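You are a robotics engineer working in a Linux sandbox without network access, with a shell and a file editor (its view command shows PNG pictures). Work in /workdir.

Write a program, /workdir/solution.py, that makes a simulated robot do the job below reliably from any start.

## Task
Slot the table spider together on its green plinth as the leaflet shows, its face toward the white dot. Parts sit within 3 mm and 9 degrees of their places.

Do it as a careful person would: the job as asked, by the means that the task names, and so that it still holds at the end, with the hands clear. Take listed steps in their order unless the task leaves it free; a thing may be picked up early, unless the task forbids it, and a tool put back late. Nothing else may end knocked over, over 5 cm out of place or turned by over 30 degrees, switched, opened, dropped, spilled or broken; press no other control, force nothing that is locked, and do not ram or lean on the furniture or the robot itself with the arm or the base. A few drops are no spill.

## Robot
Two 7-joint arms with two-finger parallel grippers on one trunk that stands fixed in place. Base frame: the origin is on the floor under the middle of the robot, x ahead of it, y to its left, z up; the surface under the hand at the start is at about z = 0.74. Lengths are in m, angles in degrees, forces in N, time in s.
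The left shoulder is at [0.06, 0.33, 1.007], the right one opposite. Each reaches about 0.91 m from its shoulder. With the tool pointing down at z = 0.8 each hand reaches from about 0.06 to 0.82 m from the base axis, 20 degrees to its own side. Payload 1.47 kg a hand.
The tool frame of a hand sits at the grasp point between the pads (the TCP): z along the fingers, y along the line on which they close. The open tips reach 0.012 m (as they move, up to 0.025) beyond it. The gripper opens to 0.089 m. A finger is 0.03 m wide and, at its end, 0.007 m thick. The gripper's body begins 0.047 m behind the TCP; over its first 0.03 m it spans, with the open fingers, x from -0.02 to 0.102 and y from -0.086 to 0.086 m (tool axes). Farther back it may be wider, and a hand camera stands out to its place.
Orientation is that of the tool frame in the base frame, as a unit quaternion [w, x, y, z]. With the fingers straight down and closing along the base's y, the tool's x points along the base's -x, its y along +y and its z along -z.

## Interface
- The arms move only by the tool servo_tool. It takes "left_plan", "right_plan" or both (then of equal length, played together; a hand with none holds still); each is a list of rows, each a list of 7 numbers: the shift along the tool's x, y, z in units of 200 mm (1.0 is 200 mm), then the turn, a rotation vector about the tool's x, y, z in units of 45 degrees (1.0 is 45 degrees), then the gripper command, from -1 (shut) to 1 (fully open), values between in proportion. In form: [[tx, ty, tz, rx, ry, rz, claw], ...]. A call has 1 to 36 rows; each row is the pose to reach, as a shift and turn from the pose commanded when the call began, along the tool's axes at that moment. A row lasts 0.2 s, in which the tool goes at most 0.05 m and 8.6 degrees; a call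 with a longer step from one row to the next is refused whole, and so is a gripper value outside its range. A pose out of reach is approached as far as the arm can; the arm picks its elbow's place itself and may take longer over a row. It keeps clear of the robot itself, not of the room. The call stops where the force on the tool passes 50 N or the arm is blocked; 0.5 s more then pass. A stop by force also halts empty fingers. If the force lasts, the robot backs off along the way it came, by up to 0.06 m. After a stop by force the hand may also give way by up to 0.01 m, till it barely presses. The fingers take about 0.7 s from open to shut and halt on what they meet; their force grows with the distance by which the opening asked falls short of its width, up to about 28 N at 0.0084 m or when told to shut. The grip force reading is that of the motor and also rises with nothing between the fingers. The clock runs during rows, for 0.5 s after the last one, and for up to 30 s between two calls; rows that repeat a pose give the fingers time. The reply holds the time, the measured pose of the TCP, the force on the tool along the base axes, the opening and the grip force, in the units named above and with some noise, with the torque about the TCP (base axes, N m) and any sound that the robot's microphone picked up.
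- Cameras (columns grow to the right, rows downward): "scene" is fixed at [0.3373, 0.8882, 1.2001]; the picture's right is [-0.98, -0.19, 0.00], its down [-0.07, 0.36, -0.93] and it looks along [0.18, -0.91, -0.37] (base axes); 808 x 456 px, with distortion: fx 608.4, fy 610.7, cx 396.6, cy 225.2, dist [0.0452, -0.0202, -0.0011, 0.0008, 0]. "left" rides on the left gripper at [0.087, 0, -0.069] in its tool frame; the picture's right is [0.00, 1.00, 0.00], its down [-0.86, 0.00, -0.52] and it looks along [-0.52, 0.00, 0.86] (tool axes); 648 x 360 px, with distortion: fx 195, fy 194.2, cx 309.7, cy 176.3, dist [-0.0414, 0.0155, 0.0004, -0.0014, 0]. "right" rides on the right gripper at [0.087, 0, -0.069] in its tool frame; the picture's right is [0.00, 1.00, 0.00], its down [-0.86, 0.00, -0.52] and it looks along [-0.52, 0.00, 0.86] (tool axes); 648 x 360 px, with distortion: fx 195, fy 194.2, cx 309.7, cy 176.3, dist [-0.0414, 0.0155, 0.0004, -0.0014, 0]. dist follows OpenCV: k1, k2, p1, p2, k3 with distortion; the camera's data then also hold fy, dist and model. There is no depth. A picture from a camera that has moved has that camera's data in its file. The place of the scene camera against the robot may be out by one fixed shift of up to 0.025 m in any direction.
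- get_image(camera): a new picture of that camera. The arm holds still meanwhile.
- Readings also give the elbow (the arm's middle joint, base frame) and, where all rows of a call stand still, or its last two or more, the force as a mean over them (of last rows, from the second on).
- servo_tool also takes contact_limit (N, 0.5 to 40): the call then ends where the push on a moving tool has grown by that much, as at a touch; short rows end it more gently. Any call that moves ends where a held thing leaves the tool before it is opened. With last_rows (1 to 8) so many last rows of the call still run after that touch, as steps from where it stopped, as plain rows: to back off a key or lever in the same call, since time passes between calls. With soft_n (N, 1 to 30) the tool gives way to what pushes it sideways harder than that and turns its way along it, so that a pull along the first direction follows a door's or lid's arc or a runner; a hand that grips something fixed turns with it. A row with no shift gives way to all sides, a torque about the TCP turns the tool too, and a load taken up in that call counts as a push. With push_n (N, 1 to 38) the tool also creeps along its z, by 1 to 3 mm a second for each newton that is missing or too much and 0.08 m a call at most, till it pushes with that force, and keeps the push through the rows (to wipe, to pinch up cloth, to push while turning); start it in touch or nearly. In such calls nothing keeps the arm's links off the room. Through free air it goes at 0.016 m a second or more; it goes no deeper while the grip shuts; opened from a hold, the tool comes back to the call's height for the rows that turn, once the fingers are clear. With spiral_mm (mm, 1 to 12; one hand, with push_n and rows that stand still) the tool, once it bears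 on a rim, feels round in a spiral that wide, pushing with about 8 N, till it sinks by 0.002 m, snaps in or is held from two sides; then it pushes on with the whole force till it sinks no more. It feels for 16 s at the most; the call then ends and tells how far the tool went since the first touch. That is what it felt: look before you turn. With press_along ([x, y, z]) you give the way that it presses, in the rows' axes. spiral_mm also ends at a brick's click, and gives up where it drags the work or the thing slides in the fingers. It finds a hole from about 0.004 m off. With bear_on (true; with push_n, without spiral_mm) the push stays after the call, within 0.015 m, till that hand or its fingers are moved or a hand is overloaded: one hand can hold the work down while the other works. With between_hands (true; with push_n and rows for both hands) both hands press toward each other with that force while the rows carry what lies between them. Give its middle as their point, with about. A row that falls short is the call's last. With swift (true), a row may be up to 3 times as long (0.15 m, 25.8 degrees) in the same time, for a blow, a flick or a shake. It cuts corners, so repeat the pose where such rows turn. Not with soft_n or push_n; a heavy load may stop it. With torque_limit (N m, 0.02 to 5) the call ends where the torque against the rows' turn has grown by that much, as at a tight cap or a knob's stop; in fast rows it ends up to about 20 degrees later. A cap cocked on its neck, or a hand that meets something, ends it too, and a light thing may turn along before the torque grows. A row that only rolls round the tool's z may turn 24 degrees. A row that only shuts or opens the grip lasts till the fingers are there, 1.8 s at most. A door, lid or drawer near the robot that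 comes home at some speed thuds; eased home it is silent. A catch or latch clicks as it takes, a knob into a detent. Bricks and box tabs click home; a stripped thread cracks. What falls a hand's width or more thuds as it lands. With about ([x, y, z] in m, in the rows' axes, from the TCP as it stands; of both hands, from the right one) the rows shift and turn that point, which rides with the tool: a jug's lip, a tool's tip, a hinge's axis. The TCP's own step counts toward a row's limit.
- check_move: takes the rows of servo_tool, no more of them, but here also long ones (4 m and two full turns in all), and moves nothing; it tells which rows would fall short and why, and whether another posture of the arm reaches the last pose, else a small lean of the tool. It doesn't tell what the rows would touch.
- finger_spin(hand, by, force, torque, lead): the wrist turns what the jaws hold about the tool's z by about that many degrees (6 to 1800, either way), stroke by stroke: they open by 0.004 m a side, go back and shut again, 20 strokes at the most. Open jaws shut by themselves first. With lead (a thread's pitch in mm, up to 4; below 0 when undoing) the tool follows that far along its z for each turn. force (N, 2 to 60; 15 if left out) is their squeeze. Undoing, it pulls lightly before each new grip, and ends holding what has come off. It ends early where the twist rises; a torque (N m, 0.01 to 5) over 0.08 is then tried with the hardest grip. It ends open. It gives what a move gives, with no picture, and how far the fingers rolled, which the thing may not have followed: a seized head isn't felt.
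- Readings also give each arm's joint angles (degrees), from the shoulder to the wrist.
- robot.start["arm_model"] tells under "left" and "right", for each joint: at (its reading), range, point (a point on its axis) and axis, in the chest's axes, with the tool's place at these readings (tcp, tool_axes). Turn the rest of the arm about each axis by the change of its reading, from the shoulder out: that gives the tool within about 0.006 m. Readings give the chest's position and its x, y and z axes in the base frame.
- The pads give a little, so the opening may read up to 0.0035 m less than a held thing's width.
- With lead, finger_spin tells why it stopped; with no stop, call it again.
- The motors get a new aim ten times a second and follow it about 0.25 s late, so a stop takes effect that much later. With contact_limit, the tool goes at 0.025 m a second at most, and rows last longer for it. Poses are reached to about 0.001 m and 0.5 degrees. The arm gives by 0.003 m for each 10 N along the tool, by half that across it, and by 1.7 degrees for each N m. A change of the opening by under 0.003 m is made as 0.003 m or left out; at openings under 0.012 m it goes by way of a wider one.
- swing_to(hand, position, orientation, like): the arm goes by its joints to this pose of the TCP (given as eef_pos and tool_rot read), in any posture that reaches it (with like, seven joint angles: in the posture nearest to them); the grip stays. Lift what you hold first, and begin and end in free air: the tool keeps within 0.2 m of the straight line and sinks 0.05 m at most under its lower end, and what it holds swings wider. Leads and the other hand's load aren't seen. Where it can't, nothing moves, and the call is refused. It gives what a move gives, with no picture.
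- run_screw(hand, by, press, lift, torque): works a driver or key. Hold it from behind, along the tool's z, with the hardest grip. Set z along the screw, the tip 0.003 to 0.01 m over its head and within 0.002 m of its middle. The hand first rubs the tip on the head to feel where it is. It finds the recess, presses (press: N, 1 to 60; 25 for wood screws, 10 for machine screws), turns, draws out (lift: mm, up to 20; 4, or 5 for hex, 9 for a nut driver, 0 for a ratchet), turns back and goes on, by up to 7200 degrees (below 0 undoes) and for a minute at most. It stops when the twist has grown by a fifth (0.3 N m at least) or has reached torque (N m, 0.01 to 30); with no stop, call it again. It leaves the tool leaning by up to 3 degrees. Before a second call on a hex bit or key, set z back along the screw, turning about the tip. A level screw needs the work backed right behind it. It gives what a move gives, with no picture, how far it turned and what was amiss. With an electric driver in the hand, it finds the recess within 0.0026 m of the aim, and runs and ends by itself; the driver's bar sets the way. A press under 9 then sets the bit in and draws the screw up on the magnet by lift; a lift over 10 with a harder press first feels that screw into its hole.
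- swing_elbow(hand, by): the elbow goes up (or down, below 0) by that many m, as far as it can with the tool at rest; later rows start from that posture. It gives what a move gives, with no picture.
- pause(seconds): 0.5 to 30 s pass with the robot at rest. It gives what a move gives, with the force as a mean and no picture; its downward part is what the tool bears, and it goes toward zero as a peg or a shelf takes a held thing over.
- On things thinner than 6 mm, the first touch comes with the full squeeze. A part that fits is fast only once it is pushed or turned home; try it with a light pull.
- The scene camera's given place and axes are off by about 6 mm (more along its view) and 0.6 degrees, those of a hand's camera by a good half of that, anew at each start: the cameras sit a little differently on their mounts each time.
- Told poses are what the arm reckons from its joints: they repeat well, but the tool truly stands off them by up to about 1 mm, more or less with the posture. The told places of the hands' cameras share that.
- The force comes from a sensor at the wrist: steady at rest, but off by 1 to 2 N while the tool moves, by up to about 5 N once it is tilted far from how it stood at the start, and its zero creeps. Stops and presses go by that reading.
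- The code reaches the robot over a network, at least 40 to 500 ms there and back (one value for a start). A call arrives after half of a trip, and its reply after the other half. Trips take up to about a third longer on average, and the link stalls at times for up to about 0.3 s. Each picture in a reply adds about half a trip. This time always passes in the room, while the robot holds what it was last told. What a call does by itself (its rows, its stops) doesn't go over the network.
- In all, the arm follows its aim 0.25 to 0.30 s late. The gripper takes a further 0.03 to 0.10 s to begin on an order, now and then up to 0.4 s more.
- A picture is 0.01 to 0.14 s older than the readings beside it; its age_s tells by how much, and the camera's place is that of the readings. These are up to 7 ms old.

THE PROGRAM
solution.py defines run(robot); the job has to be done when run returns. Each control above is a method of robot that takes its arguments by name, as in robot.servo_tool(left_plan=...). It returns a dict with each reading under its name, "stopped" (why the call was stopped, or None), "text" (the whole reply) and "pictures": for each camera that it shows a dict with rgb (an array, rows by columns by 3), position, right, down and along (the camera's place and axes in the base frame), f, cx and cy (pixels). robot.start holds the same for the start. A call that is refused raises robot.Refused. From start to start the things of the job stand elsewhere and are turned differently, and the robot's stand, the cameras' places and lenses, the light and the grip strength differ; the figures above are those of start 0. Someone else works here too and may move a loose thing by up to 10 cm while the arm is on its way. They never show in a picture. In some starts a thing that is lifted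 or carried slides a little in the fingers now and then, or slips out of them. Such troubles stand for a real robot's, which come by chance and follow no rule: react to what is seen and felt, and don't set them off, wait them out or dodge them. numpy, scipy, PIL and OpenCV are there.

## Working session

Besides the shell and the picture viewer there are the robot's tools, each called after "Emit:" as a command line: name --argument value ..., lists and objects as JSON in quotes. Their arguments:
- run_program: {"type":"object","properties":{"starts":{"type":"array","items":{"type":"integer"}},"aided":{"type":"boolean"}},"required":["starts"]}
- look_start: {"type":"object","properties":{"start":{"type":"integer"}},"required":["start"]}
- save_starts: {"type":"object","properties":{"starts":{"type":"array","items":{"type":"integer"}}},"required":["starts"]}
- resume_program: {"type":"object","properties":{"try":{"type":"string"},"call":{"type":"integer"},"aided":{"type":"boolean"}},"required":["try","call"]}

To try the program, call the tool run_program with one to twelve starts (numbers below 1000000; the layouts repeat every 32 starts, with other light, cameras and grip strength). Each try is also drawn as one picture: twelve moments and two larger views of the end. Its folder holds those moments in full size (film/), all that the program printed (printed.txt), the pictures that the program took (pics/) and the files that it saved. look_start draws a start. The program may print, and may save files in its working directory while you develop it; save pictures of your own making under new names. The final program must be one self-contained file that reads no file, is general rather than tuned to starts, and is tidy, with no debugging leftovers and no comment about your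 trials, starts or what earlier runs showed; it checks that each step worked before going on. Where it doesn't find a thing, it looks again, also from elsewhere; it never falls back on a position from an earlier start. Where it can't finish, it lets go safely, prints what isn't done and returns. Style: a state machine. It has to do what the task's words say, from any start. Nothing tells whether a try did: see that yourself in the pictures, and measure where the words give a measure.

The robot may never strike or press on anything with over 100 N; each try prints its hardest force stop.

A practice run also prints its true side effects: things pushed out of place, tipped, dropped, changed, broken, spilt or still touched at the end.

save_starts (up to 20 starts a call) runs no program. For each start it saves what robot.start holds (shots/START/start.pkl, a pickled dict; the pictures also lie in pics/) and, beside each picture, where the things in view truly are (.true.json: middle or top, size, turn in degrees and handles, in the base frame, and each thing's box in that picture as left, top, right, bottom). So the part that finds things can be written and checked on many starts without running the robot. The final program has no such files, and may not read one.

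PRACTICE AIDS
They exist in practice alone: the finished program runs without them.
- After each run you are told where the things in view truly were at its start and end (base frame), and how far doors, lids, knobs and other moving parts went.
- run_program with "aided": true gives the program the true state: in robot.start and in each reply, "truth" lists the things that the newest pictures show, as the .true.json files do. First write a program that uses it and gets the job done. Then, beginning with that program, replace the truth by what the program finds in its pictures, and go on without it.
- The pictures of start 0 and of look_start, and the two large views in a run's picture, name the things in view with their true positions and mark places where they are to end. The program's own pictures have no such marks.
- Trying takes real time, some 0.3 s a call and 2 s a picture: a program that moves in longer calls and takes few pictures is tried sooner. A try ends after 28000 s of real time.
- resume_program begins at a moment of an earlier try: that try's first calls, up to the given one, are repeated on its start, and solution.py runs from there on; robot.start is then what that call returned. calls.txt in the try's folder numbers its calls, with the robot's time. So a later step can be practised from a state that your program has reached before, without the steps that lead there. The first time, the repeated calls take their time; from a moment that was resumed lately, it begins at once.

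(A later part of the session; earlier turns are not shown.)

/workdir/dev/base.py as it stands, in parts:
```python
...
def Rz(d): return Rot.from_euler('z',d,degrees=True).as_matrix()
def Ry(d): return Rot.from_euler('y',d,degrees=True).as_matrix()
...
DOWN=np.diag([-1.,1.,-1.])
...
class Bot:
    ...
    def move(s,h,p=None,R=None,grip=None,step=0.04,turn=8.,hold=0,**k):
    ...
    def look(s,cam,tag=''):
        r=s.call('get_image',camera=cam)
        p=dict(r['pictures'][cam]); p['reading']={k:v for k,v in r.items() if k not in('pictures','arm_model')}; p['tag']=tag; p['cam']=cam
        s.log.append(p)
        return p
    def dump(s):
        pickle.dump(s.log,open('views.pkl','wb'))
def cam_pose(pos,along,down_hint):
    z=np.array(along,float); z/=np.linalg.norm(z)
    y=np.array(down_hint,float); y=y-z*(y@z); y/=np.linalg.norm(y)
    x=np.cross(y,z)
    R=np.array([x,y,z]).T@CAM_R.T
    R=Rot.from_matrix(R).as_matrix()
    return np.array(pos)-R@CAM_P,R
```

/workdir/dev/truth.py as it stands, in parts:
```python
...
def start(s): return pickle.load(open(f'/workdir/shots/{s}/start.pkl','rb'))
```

Emit:
run_program --starts '[2]' --aided true

```text
start 2: the program ran to its end; ended at 43 s after 47 calls; force stops 0; side effects: tsp spine is still touched; picture: runs/006_start2/film.png
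truly, at the start (base frame, m): web plinth middle [0.577, 0.023, 0.747], turned -95.0 degrees; spider spine middle [0.638, -0.257, 0.78], turned -92.0 degrees; spider face middle [0.463, -0.256, 0.771], turned -92.0 degrees; short leg pair middle [0.426, 0.327, 0.786], turned -87.0 degrees; long leg pair middle [0.563, 0.295, 0.799], turned -87.0 degrees; long leg pair middle [0.643, 0.3, 0.799], turned -87.0 degrees; short leg pair middle [0.495, 0.251, 0.786], turned -87.0 degrees; small body disc middle [0.461, -0.336, 0.765], turned -92.0 degrees; medium body disc middle [0.466, -0.171, 0.773], turned -92.0 degrees; large body disc middle [0.543, -0.249, 0.78], turned -92.0 degrees; medium body disc middle [0.54, -0.344, 0.773], turned -92.0 degrees; small body disc middle [0.546, -0.164, 0.765], turned -92.0 degrees; disc rack middle [0.563, -0.255, 0.746], turned -92.0 degrees; leg rack middle [0.543, 0.294, 0.746], turned -87.0 degrees
truly, at the end (base frame, m): web plinth middle [0.577, 0.023, 0.747], turned -95.0 degrees; spider spine middle [0.621, -0.004, 0.962], turned -92.0 degrees; spider face middle [0.462, -0.256, 0.771], turned -92.0 degrees; short leg pair middle [0.426, 0.327, 0.786], turned -87.0 degrees; long leg pair middle [0.563, 0.295, 0.799], turned -87.0 degrees; long leg pair middle [0.643, 0.3, 0.799], turned -87.0 degrees; short leg pair middle [0.495, 0.251, 0.786], turned -87.0 degrees; small body disc middle [0.46, -0.336, 0.765], turned -92.0 degrees; medium body disc middle [0.465, -0.171, 0.773], turned -92.0 degrees; large body disc middle [0.543, -0.249, 0.78], turned -92.0 degrees; medium body disc middle [0.54, -0.344, 0.773], turned -92.0 degrees; small body disc middle [0.545, -0.164, 0.765], turned -92.0 degrees; spider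 leaflet middle [0.881, -0.112, 0.873], turned -104.0 degrees; disc rack middle [0.563, -0.255, 0.746], turned -92.0 degrees; leg rack middle [0.543, 0.294, 0.746], turned -87.0 degrees
39.2]
move right [ 0.6   -0.255  0.85 ] err [ 0.7 -0.5 -0.1] [0.12 0.1  0.02] F [-0.2, -0.2, 0.0] gap 0.0887 stop None t 18.3 j [12.5, 13.1, -5.3, 131.2, -24.2, 12.7, -141.8]
move right [ 0.6   -0.255  0.92 ] err [-0.7  0.2  1.1] [-0.12 -0.1  -0.02] F [-0.3, 0.2, 0.0] gap 0.0887 stop None t 19.6 j [10.5, 4.2, -1.6, 129.1, -17.3, 23.4, -148.6]
move left [0.4  0.33 0.9 ] err [0.7 0.5 0.6] [-0.11 -0.13 -0.04] F [0.1, 0.1, 0.3] gap 0.0887 stop None t 21.1 j [49.8, -55.0, -52.7, 164.5, -69.0, 48.9, -123.0]
move left [0.4  0.25 0.9 ] err [-0.8 -1.4 -0.5] [ 0.11 -0.11  0.01] F [0.2, 0.1, 0.2] gap 0.0887 stop None t 22.5 j [61.8, -44.3, -46.2, 162.0, -65.1, 46.6, -107.7]
move left [0.5  0.29 0.93] err [ 0.5  1.2 -0.6] [0.1  0.23 0.03] F [0.1, 0.1, 0.5] gap 0.0887 stop None t 24.0 j [71.3, -33.2, -62.5, 144.4, -60.1, 41.6, -121.7]
move left [0.4  0.29 1.  ] err [-0.4 -0.6  0.1] [-0.11 -0.34 -0.23] F [-0.2, 0.4, 0.1] gap 0.0887 stop None t 25.6 j [72.2, -46.3, -49.7, 134.4, -34.1, 81.2, -141.4]
move right [ 0.638 -0.257  0.9  ] err [0.3 0.1 0. ] [-0.16  0.    0.06] F [-0.2, 0.4, -0.3] gap 0.0316 stop None t 28.5 j [12.0, 25.1, -5.7, 94.9, 2.6, 60.1, -82.5]
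move right [ 0.638 -0.257  0.816] err [-0.1 -0.2 -0.3] [-0.    0.    0.16] F [-0.5, 0.4, -0.3] gap 0.0316 stop None t 29.9 j [11.3, 31.5, -4.7, 99.7, 3.0, 48.9, -82.9]
move right [ 0.6379 -0.2572  0.8157] err [ 0.3 -0.2 -0.3] [-0.   -0.16  0.16] F [0.6, 0.5, -0.3] gap 0.0041 stop None t 32.1 j [11.3, 31.5, -4.7, 99.8, 3.0, 48.7, -83.0]
move right [ 0.638 -0.257  0.84 ] err [0.  0.3 0.4] [ 0.    0.16 -0.32] F [-0.2, 0.3, 0.1] gap 0.0041 stop None t 34.0 j [11.3, 29.4, -4.7, 98.6, 2.7, 52.1, -82.6]
move right [ 0.638 -0.257  0.98 ] err [-0.9 -0.4 -0.1] [-0.    0.    0.16] F [-0.4, 0.0, 0.3] gap 0.0041 stop None t 35.6 j [10.7, 21.6, -4.3, 86.7, 1.5, 71.8, -81.9]
move right [0.62 0.   1.  ] err [1.1 0.  0.4] [ 0.   -0.   -0.16] F [-0.4, 0.5, -0.3] gap 0.0041 stop None t 37.9 j [30.2, 39.5, 0.5, 55.5, -0.4, 85.0, -57.5]
move left [0.4961 0.     1.0463] err [1.6 0.7 0.4] [-0.04 -0.08  0.47] F [1.1, 0.2, 0.5] gap 0.0887 stop None t 40.3 j [83.8, -6.1, -37.6, 120.3, -46.0, 44.9, -106.1]
move left [0.5525 0.     1.0258] err [-0.1  0.3  0.1] [ 0.04 -0.08 -0.11] F [1.0, 0.2, 0.6] gap 0.0887 stop None t 41.5 j [79.4, 4.5, -41.1, 115.6, -37.2, 35.2, -114.9]
move left [0.5901 0.     1.0121] err [-2.6 -3.2  0.5] [-0.03 -0.96 -0.25] F [-7.7, 1.1, 3.2] gap 0.0887 stop None t 42.7 j [78.9, 12.6, -44.9, 111.8, -29.0, 29.4, -121.3]
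```

```bash
cd /workdir; cat > dev/show.py <<'E'
import sys,pickle,cv2,numpy as np
def show(run,idx,cols=2,scale=1.5,out='/workdir/dev/a.png',crop=None):
    V=pickle.load(open(f'{run}/views.pkl','rb'))
    ims=[]
    for i in idx:
        im=V[i]['rgb'][:,:,::-1]
        if V[i]['cam']!='scene': im=im[::-1,::-1]
        else: im=cv2.resize(im,(648,360))
        if crop: im=im[crop[1]:crop[3],crop[0]:crop[2]]
        im=cv2.resize(im,None,fx=scale,fy=scale,interpolation=cv2.INTER_CUBIC)
        cv2.putText(im,f"{i} {V[i]['cam']} {V[i]['tag']}",(5,18),0,0.6,(0,255,255),2)
        ims.append(im)
    while len(ims)%cols: ims.append(ims[0]*0)
    cv2.imwrite(out,np.vstack([np.hstack(ims[k:k+cols]) for k in range(0,len(ims),cols)]))
if __name__=='__main__':
    show(sys.argv[1],eval(sys.argv[2]),int(sys.argv[3]),float(sys.argv[4]),'/workdir/dev/'+(sys.argv[5] if len(sys.argv)>5 else 'a')+'.png',eval(sys.argv[6]) if len(sys.argv)>6 else None)
E
head -c 1500 runs/006_start2/printed.txt; python3 dev/show.py runs/006_start2 "[1,2,4,6,7,9]" 2 1.4 a;  python3 dev/show.py runs/006_start2 "[10,11,12,15,17,18]" 2 1.4 b
```

```text
{'name': 'web plinth', 'centre': [0.577, 0.023, 0.747], 'size': [0.22, 0.22, 0.015], 'yaw': -95.0, 'tilt': 0, 'foot_top_z': [0.74, 0.755]}
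move left [0.42 0.35 1.05] err [-0.3  0.1 -0.5] [0. 0. 0.] F [0.0, 0.1, 0.1] gap 0.0887 stop None t 1.6 j [69.2, -45.2, -50.7, 123.6, -33.2, 89.1, -150.9]
move right [0.6157 0.023  0.9109] err [-39.8 -29.3  26.1] [ 0.38 -7.64 -0.34] F [-0.5, 0.1, -0.3] gap 0.0887 stop None t 3.7 j [26.2, 64.5, 4.9, 21.2, 7.9, 114.8, -148.8]
move right [0.6098 0.023  0.824 ] err [-32.9 -28.3 102.6] [ 0.2  -2.42 -0.16] F [-0.4, -0.7, -0.5] gap 0.0887 stop None t 4.8 j [24.5, 62.0, 10.9, 27.9, 2.9, 110.9, -147.9]
move right [0.5865 0.023  0.8143] err [-0.9 -0.6 -0.7] [ 0.11  0.16 -0.11] F [-0.5, 0.1, 0.1] gap 0.0887 stop None t 6.5 j [27.9, 41.4, 7.7, 83.7, -5.9, 55.4, -142.8]
move right [ 0.5  -0.1   0.95] err [0.1 0.4 0.5] [ 0.   -0.23 -0.11] F [-0.8, -0.2, -0.1] gap 0.0887 stop None t 8.6 j [19.0, 6.0, 9.0, 112.7, -1.1, 61.2, -151.4]
move right [ 0.42 -0.17  0.86] err [ 0.1 -0.7  0.8] [-0.07 -0.11  0.35] F [-0.3, 0.0, 0.0] gap 0.0887 stop None t 10.1 j [10.3, -14.2, 15.6, 158.0, -34.9, 17.6, -114.5]
move right [ 0.44 -0.17  0.84] err [0.3 0.5 0.1] [-0.1   0.23 -0.03] F [-0.5, 0.4, 0.3] gap 0.0887 stop None t 10.9 j [4.6, -6.3, 18.2, 153.8, -45.9, 14.9, -106.4]
move right [ 0.42  -0.255  0.86 ] err [-0.6  0.4 -0.9] [-0.12  0.11  0.1 ] F [-0.2, 0.1, 0.5] gap 0.0887 stop None t 12.3 j [8.3, -19.9, 2.5, 165.3, -33.2, 12.9, -130.2]
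move right [ 0.44  -0.255  0.
```

View /workdir/dev/a.png

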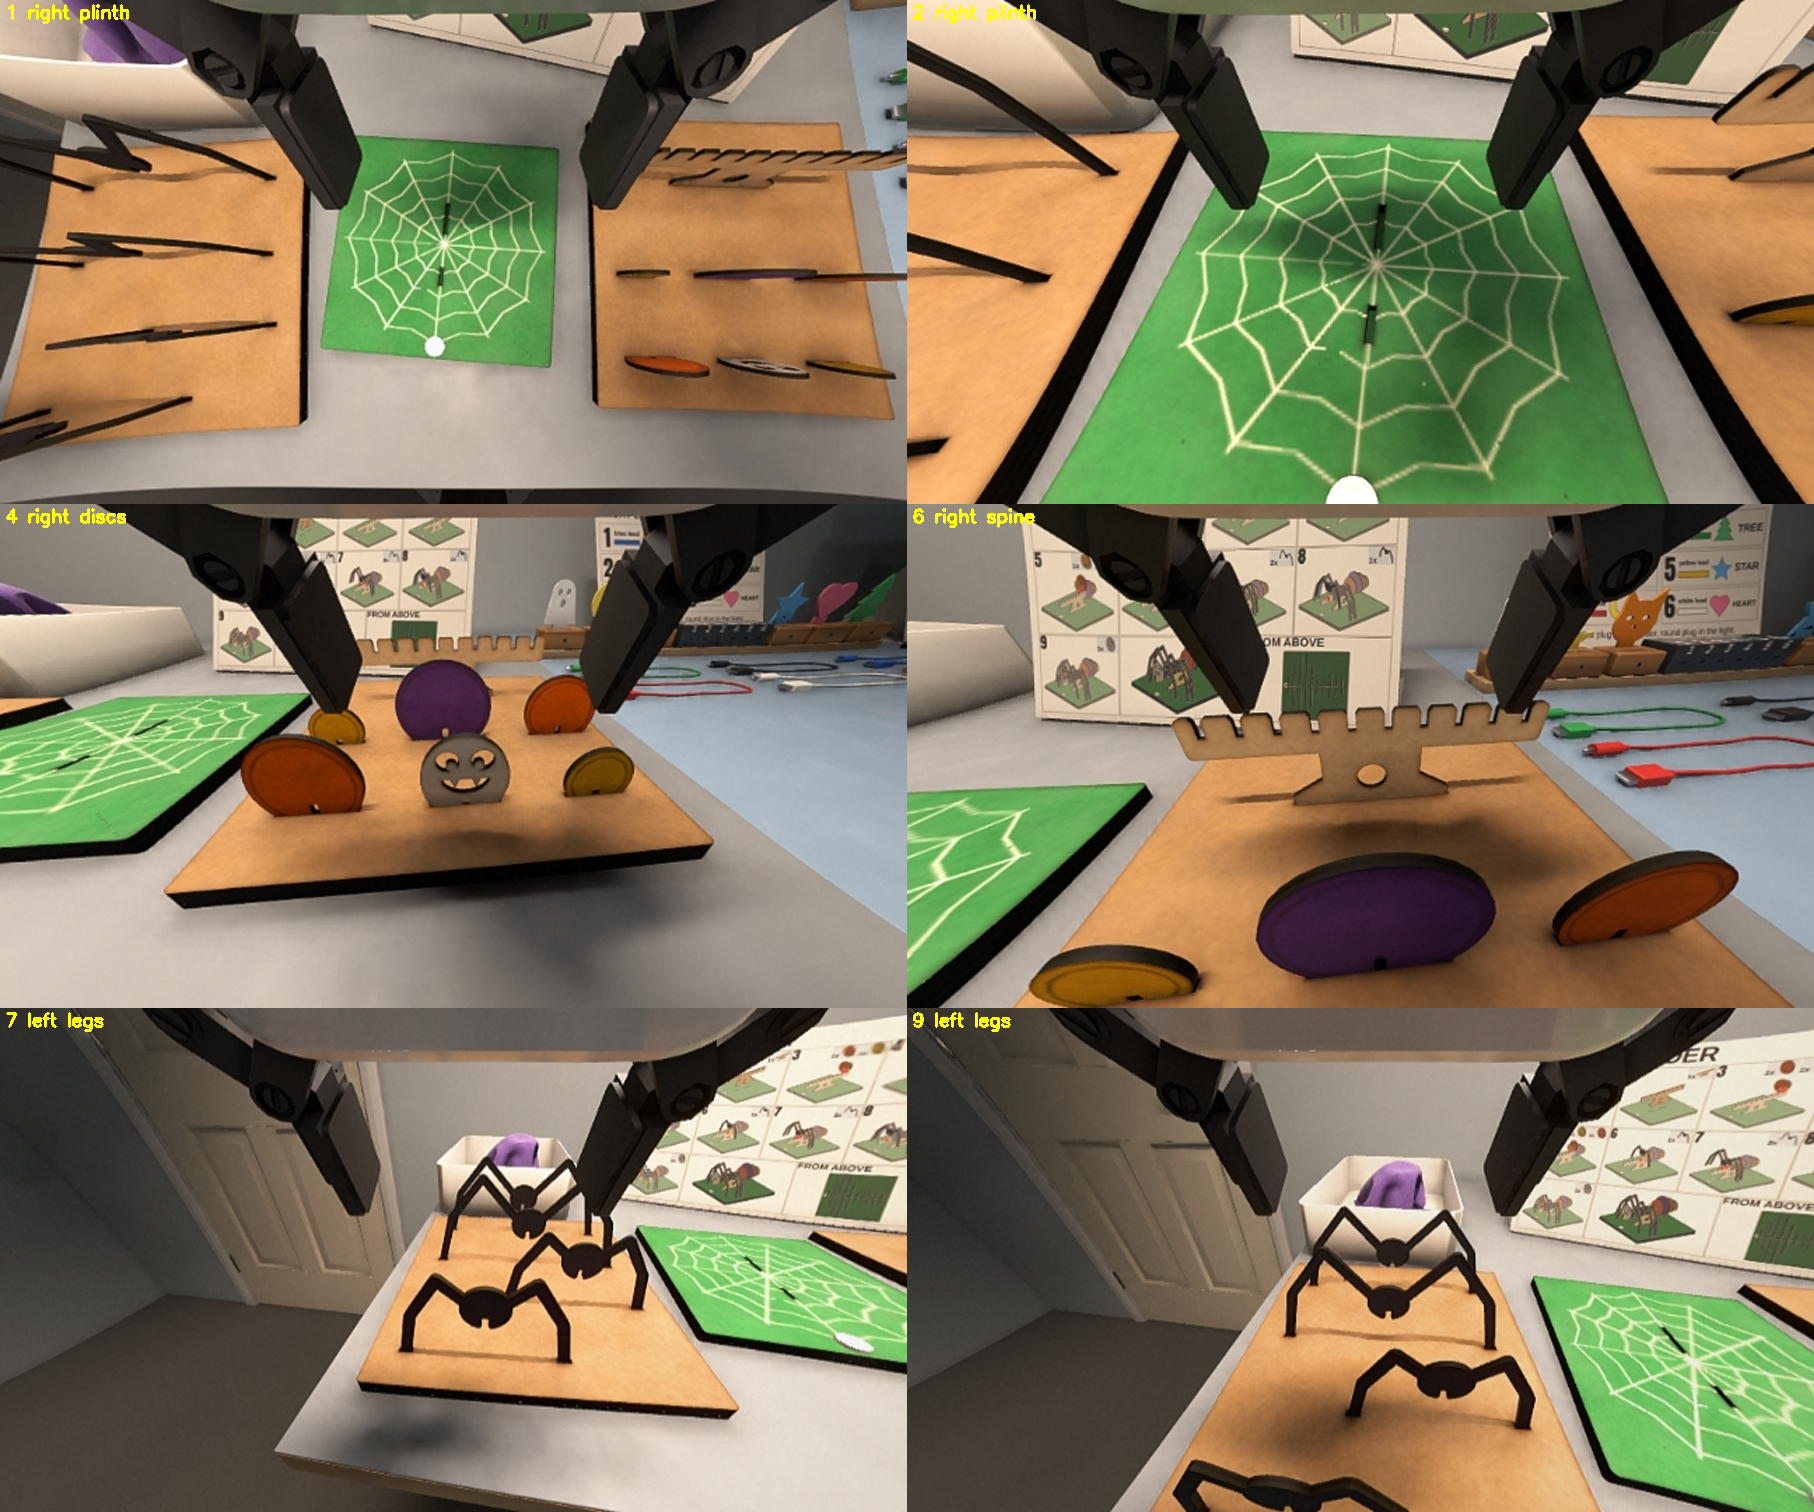

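View /workdir/dev/b.png

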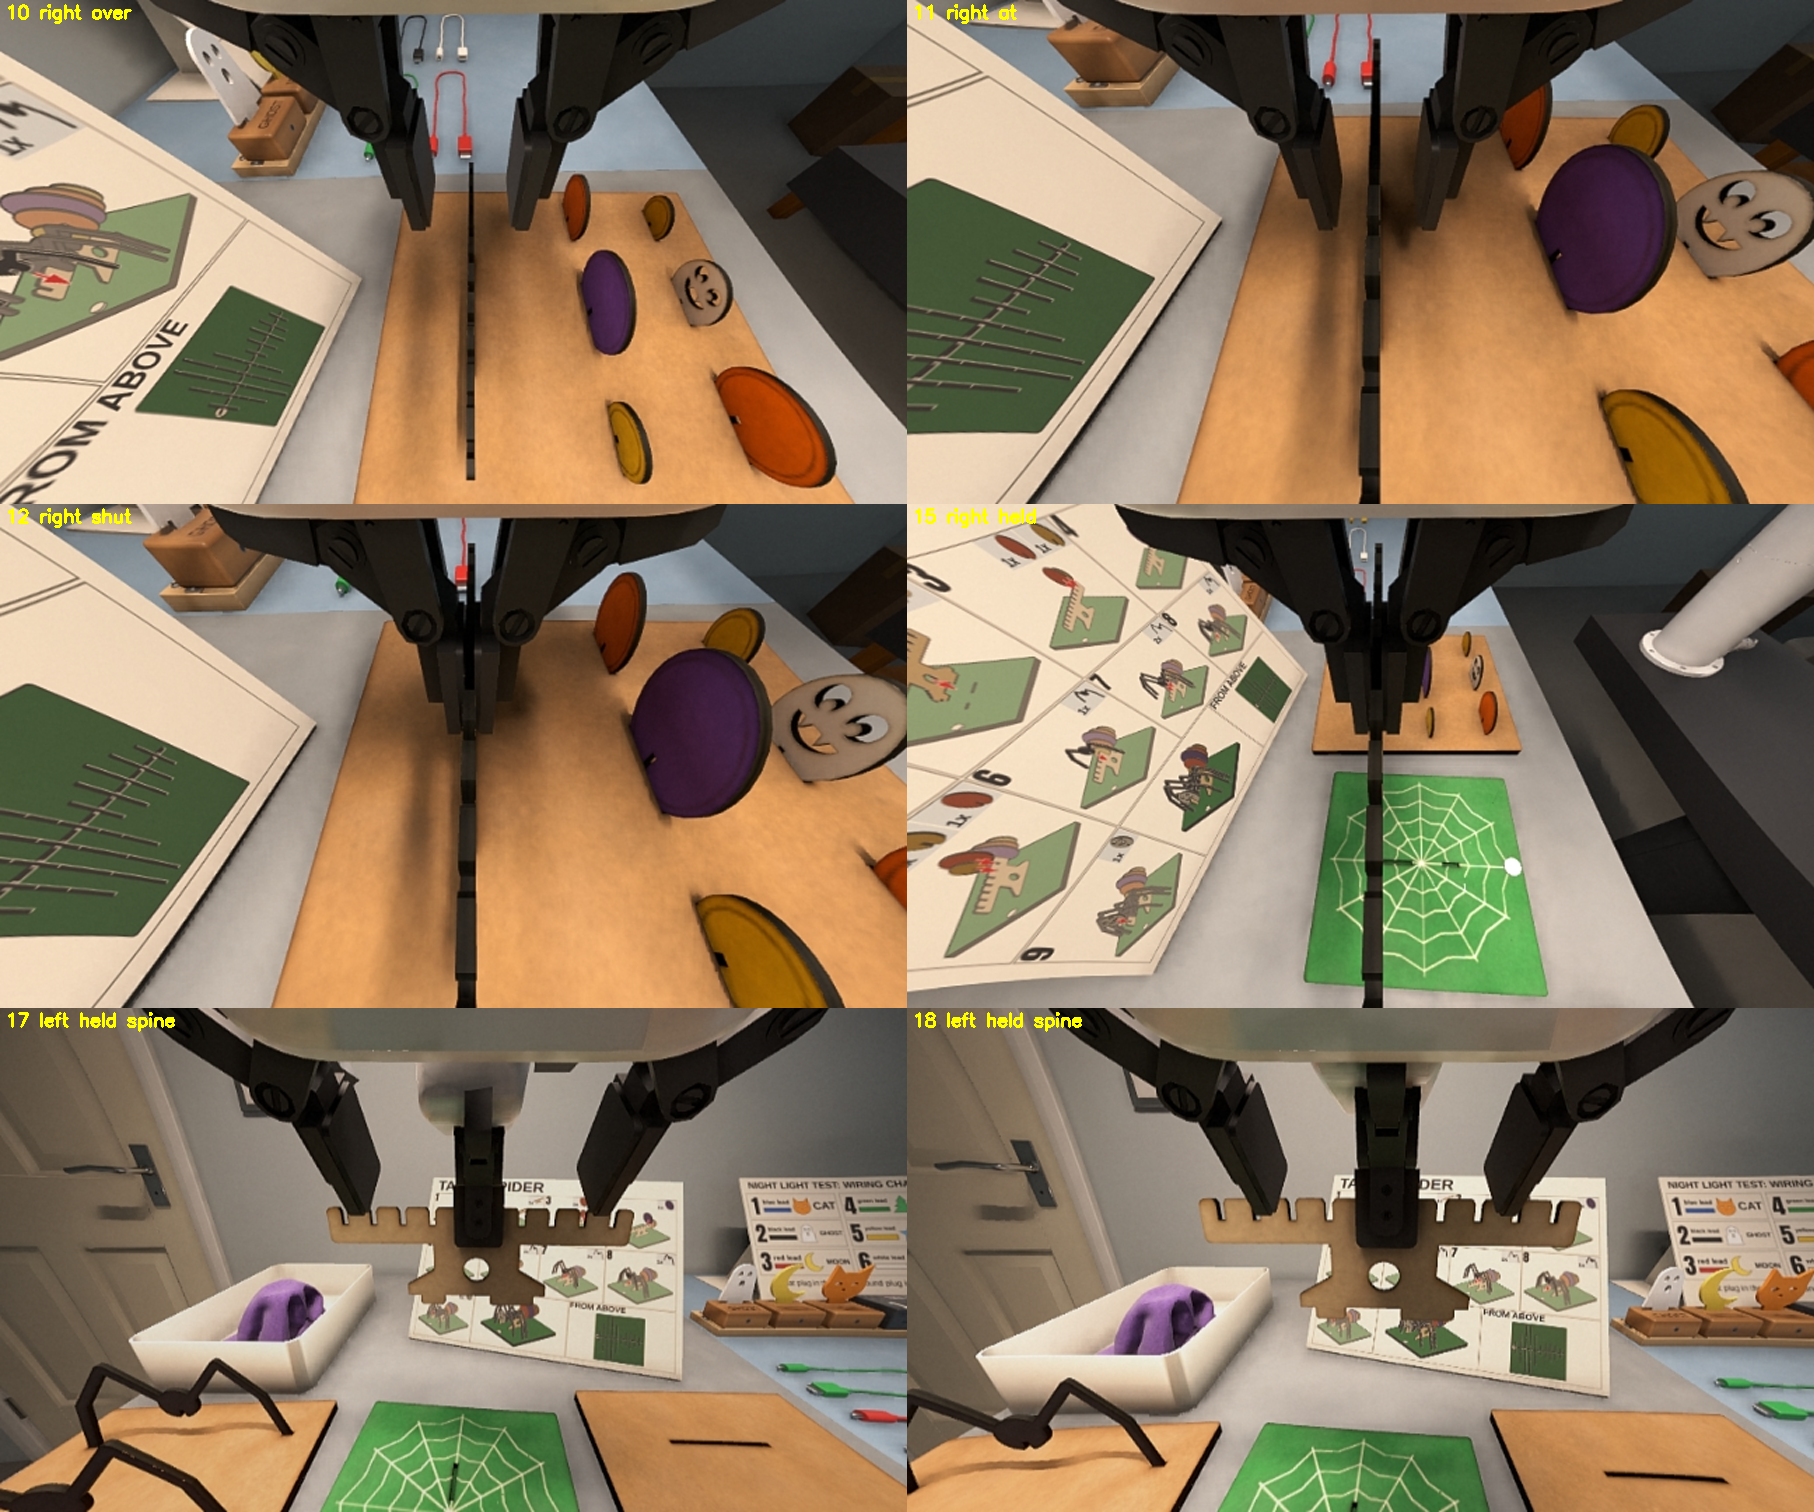

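```bash
cd /workdir; cat > dev/ex3.py <<'E'
def run(robot):
    b=Bot(robot)
    T={}
    for t in robot.start['truth']: T.setdefault(t['name'],[]).append(t)
    pl=np.array(T['web plinth'][0]['centre'])
    b.move('left',[0.42,0.35,1.05])
    # calibration views of the plinth
    for h,yaws in (('right',(-10,-90,-170,-260)),('left',(10,90,170,260))):
        s=1 if h=='left' else -1
        for yaw in yaws:
            R=Rz(yaw)@DOWN
            b.move(h,pl+Rz(yaw)@[-0.01,0,0.17],R); b.look(h,'cal')
            b.move(h,pl+Rz(yaw)@[-0.0,0,0.10],R); b.look(h,'cal')
            b.move(h,pl+[0,0,0.17])
        b.move(h,pl+[0,0,0.17],Rz(s*140)@DOWN)
        b.move(h,pl+[-0.03,0,0.17],Rz(s*10)@DOWN)
        b.move(h,pl+[-0.03,0,0.12],Rz(s*10)@Ry(-25)@DOWN); b.look(h,'cal')
        b.move(h,[0.42,s*0.3,1.05],Rz(s*20)@DOWN)
    def show(h,t,dz,tag):
        o='left' if h=='right' else 'right'; s=1 if h=='left' else -1
        c=np.array(t['centre']); g=np.array([c[0],c[1],dz]); R=Rz(t['yaw']+(180 if h=='left' else 0))@DOWN
        b.move(h,g+[0,0,0.12],R,grip=-0.5)
        b.move(h,g); b.move(h,grip=-1,hold=4)
        b.move(h,g+[0,0,0.015],step=0.005); b.move(h,g+[0,0,0.15])
        q=np.array([0.60,s*0.03,1.0]); b.move(h,q)
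        tc=q+[0,0,c[2]-dz]
        al=Ry(-88)@[0,0,-1.]
        p,Ro=cam_pose(tc-al*0.24,al,[0,0,1]); b.move(o,p,Ro); b.look(o,tag)
        p,Ro=cam_pose(tc-al*0.185+[0,0,-0.02],al,[0,0,1]); b.move(o,p,Ro); b.look(o,tag)
        b.look(h,tag)
        b.move(o,[0.42,-s*0.3,1.05])
        b.move(h,g+[0,0,0.15]); b.move(h,g+[0,0,0.015]); b.move(h,g,step=0.004,contact_limit=5); b.move(h,grip=-0.5,hold=2); b.move(h,g+[0,0,0.15])
    show('right',T['spider spine'][0],0.826,'spine')
    for n in ('small body disc','medium body disc','large body disc','spider face'):
        t=T[n][0]; show('right',t,t['foot_top_z'][1]+0.014,n)
    b.move('right',[0.42,-0.3,1.05],Rz(-20)@DOWN)
    for n in ('short leg pair','long leg pair'):
        t=T[n][0]; show('left',t,0.835,n)
    b.dump()
E
cat dev/base.py dev/ex3.py > solution.py
```

```text
(no output)
```

Emit:
run_program --starts '[2]' --aided true

```text
start 2: the program ran to its end; ended at 263 s after 171 calls; force stops 0; side effects: none; picture: runs/007_start2/film.png
truly, at the start (base frame, m): web plinth middle [0.577, 0.023, 0.747], turned -95.0 degrees; spider spine middle [0.638, -0.257, 0.78], turned -92.0 degrees; spider face middle [0.463, -0.256, 0.771], turned -92.0 degrees; short leg pair middle [0.426, 0.327, 0.786], turned -87.0 degrees; long leg pair middle [0.563, 0.295, 0.799], turned -87.0 degrees; long leg pair middle [0.643, 0.3, 0.799], turned -87.0 degrees; short leg pair middle [0.495, 0.251, 0.786], turned -87.0 degrees; small body disc middle [0.461, -0.336, 0.765], turned -92.0 degrees; medium body disc middle [0.466, -0.171, 0.773], turned -92.0 degrees; large body disc middle [0.543, -0.249, 0.78], turned -92.0 degrees; medium body disc middle [0.54, -0.344, 0.773], turned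 -92.0 degrees; small body disc middle [0.546, -0.164, 0.765], turned -92.0 degrees; disc rack middle [0.563, -0.255, 0.746], turned -92.0 degrees; leg rack middle [0.543, 0.294, 0.746], turned -87.0 degrees
truly, at the end (base frame, m): web plinth middle [0.577, 0.023, 0.747], turned -95.0 degrees; spider spine middle [0.674, -0.259, 0.755], turned -92.0 degrees; spider face middle [0.463, -0.257, 0.771], turned -92.0 degrees; short leg pair middle [0.426, 0.327, 0.786], turned -87.0 degrees; long leg pair middle [0.564, 0.297, 0.804], turned -87.0 degrees; long leg pair middle [0.643, 0.3, 0.799], turned -87.0 degrees; short leg pair middle [0.495, 0.251, 0.786], turned -87.0 degrees; small body disc middle [0.46, -0.337, 0.765], turned -92.0 degrees; medium body disc middle [0.456, -0.171, 0.78], turned -91.0 degrees; large body disc middle [0.543, -0.249, 0.78], turned -92.0 degrees; medium body disc middle [0.54, -0.344, 0.773], turned -92.0 degrees; small body disc middle [0.546, -0.164, 0.765], turned -92.0 degrees; leg rack middle [0.543, 0.294, 0.746], turned -87.0 degrees; disc rack middle [0.563, -0.255, 0.746], turned -92.0 degrees; purple baby t-shirt middle [0.843, 0.321, 0.776], its own corners (two of the hem, then the upper outer ends) [[0.807, 0.376, 0.746], [0.822, 0.337, 0.746], [0.793, 0.242, 0.749], [0.936, 0.357, 0.745]], the middle of its top edge [0.888, 0.241, 0.753], 25% lying open; garment tub middle [0.855, 0.328, 0.782], turned 180.0 degrees
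rr [ 0.8  0.  -0.3] [-0.01  0.32 -0.08] F [-0.1, 0.0, 0.4] gap 0.0219 stop None t 236.9 j [119.6, -20.3, -108.2, 109.1, -21.0, 66.1, -67.8]
move left [0.563 0.295 0.835] err [ 0.   0.  -0.4] [ 0.   -0.16 -0.  ] F [-0.3, 0.5, 0.1] gap 0.0219 stop None t 238.3 j [129.3, -30.7, -120.6, 117.2, -34.0, 51.6, -59.5]
move left [0.563  0.295  0.8346] err [ 0.2  0.1 -0.1] [0.   0.   0.08] F [-0.5, 0.2, 0.1] gap 0.0041 stop None t 240.4 j [129.3, -30.7, -120.6, 117.2, -34.0, 51.6, -59.4]
move left [0.563 0.295 0.85 ] err [-0.1  0.1  0.2] [-0.   -0.   -0.08] F [-0.2, 0.0, -0.3] gap 0.0041 stop None t 241.9 j [127.6, -29.3, -118.4, 116.7, -32.4, 53.3, -60.5]
move left [0.563 0.295 0.985] err [ 0.4  0.  -0.1] [-0.08  0.08  0.08] F [0.0, 0.3, -0.2] gap 0.0041 stop None t 243.3 j [117.6, -18.5, -105.7, 105.9, -18.8, 70.2, -69.3]
move left [0.6  0.03 1.  ] err [ 0.7 -0.3  0.7] [0. 0. 0.] F [-0.1, 0.2, -0.1] gap 0.0041 stop None t 246.2 j [174.4, -42.0, -122.1, 68.9, -34.4, 86.4, -40.3]
move right [0.4655 0.03   1.0074] err [ 0.2 -1.6 -0.5] [-0.05 -0.31 -0.16] F [-0.3, -0.3, 0.6] gap 0.0219 stop None t 249.4 j [27.5, -3.8, 25.4, 129.6, -76.7, 42.3, -70.5]
move right [0.5205 0.03   0.9855] err [-1.3  1.1 -0. ] [0.1  0.35 0.05] F [-0.5, -0.1, 0.6] gap 0.0219 stop None t 251.5 j [25.0, 5.4, 22.9, 123.1, -83.6, 39.9, -68.8]
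move right [ 0.42 -0.3   1.05] err [ 0.8 -0.1  0.2] [ 0.05 -0.16  0.16] F [-0.8, 0.0, 0.4] gap 0.0219 stop None t 254.4 j [22.0, -62.0, -23.6, 169.9, -65.0, 21.5, -129.0]
move left [0.563 0.295 0.985] err [-0.8 -1.   0.1] [-0.   -0.   -0.16] F [-0.4, -0.1, 0.0] gap 0.0041 stop None t 256.4 j [117.3, -18.0, -105.5, 106.2, -18.4, 70.0, -69.5]
move left [0.563 0.295 0.85 ] err [-0.4  0.2 -0.1] [ 0.08 -0.08  0.16] F [-0.2, -0.5, -0.1] gap 0.0041 stop None t 257.9 j [127.4, -29.3, -118.4, 116.8, -32.4, 53.2, -60.5]
move left [0.563 0.295 0.835] err [1.  0.8 8.6] [-0.08  0.08  0.  ] F [-0.2, 0.1, 0.1] gap 0.0041 stop stopped in row 4 (left hand): the force on the tool changed by as much as was asked; the commanded pose now lies on the row's line, as far along as the tool got t 259.4 j [128.0, -30.4, -119.0, 116.7, -33.5, 52.8, -59.9]
move left [0.564  0.2958 0.8436] err [-0.6 -1.3 -0.2] [0. 0. 0.] F [-0.2, 0.0, 0.1] gap 0.0219 stop None t 261.6 j [128.0, -30.3, -118.9, 116.8, -33.5, 52.7, -59.8]
move left [0.563 0.295 0.985] err [-0.7  0.8 -0.2] [ 0.   -0.16  0.08] F [-0.4, 0.7, 0.2] gap 0.0219 stop None t 263.1 j [116.5, -18.4, -104.7, 106.4, -18.9, 69.9, -69.3]
```

```bash
cd /workdir; python3 - <<'E'
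import pickle
V=pickle.load(open('runs/007_start2/views.pkl','rb'))
print([(i,v['cam'],v['tag']) for i,v in enumerate(V)])
E
python3 dev/show.py runs/007_start2 "[19,22,25,28,31,34,37,38]" 2 2.4 a "(140,90,520,300)"
```

```text
[(0, 'right', 'cal'), (1, 'right', 'cal'), (2, 'right', 'cal'), (3, 'right', 'cal'), (4, 'right', 'cal'), (5, 'right', 'cal'), (6, 'right', 'cal'), (7, 'right', 'cal'), (8, 'right', 'cal'), (9, 'left', 'cal'), (10, 'left', 'cal'), (11, 'left', 'cal'), (12, 'left', 'cal'), (13, 'left', 'cal'), (14, 'left', 'cal'), (15, 'left', 'cal'), (16, 'left', 'cal'), (17, 'left', 'cal'), (18, 'left', 'spine'), (19, 'left', 'spine'), (20, 'right', 'spine'), (21, 'left', 'small body disc'), (22, 'left', 'small body disc'), (23, 'right', 'small body disc'), (24, 'left', 'medium body disc'), (25, 'left', 'medium body disc'), (26, 'right', 'medium body disc'), (27, 'left', 'large body disc'), (28, 'left', 'large body disc'), (29, 'right', 'large body disc'), (30, 'left', 'spider face'), (31, 'left', 'spider face'), (32, 'right', 'spider face'), (33, 'right', 'short leg pair'), (34, 'right', 'short leg pair'), (35, 'left', 'short leg pair'), (36, 'right', 'long leg pair'), (37, 'right', 'long leg pair'), (38, 'left', 'long leg pair')]
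```

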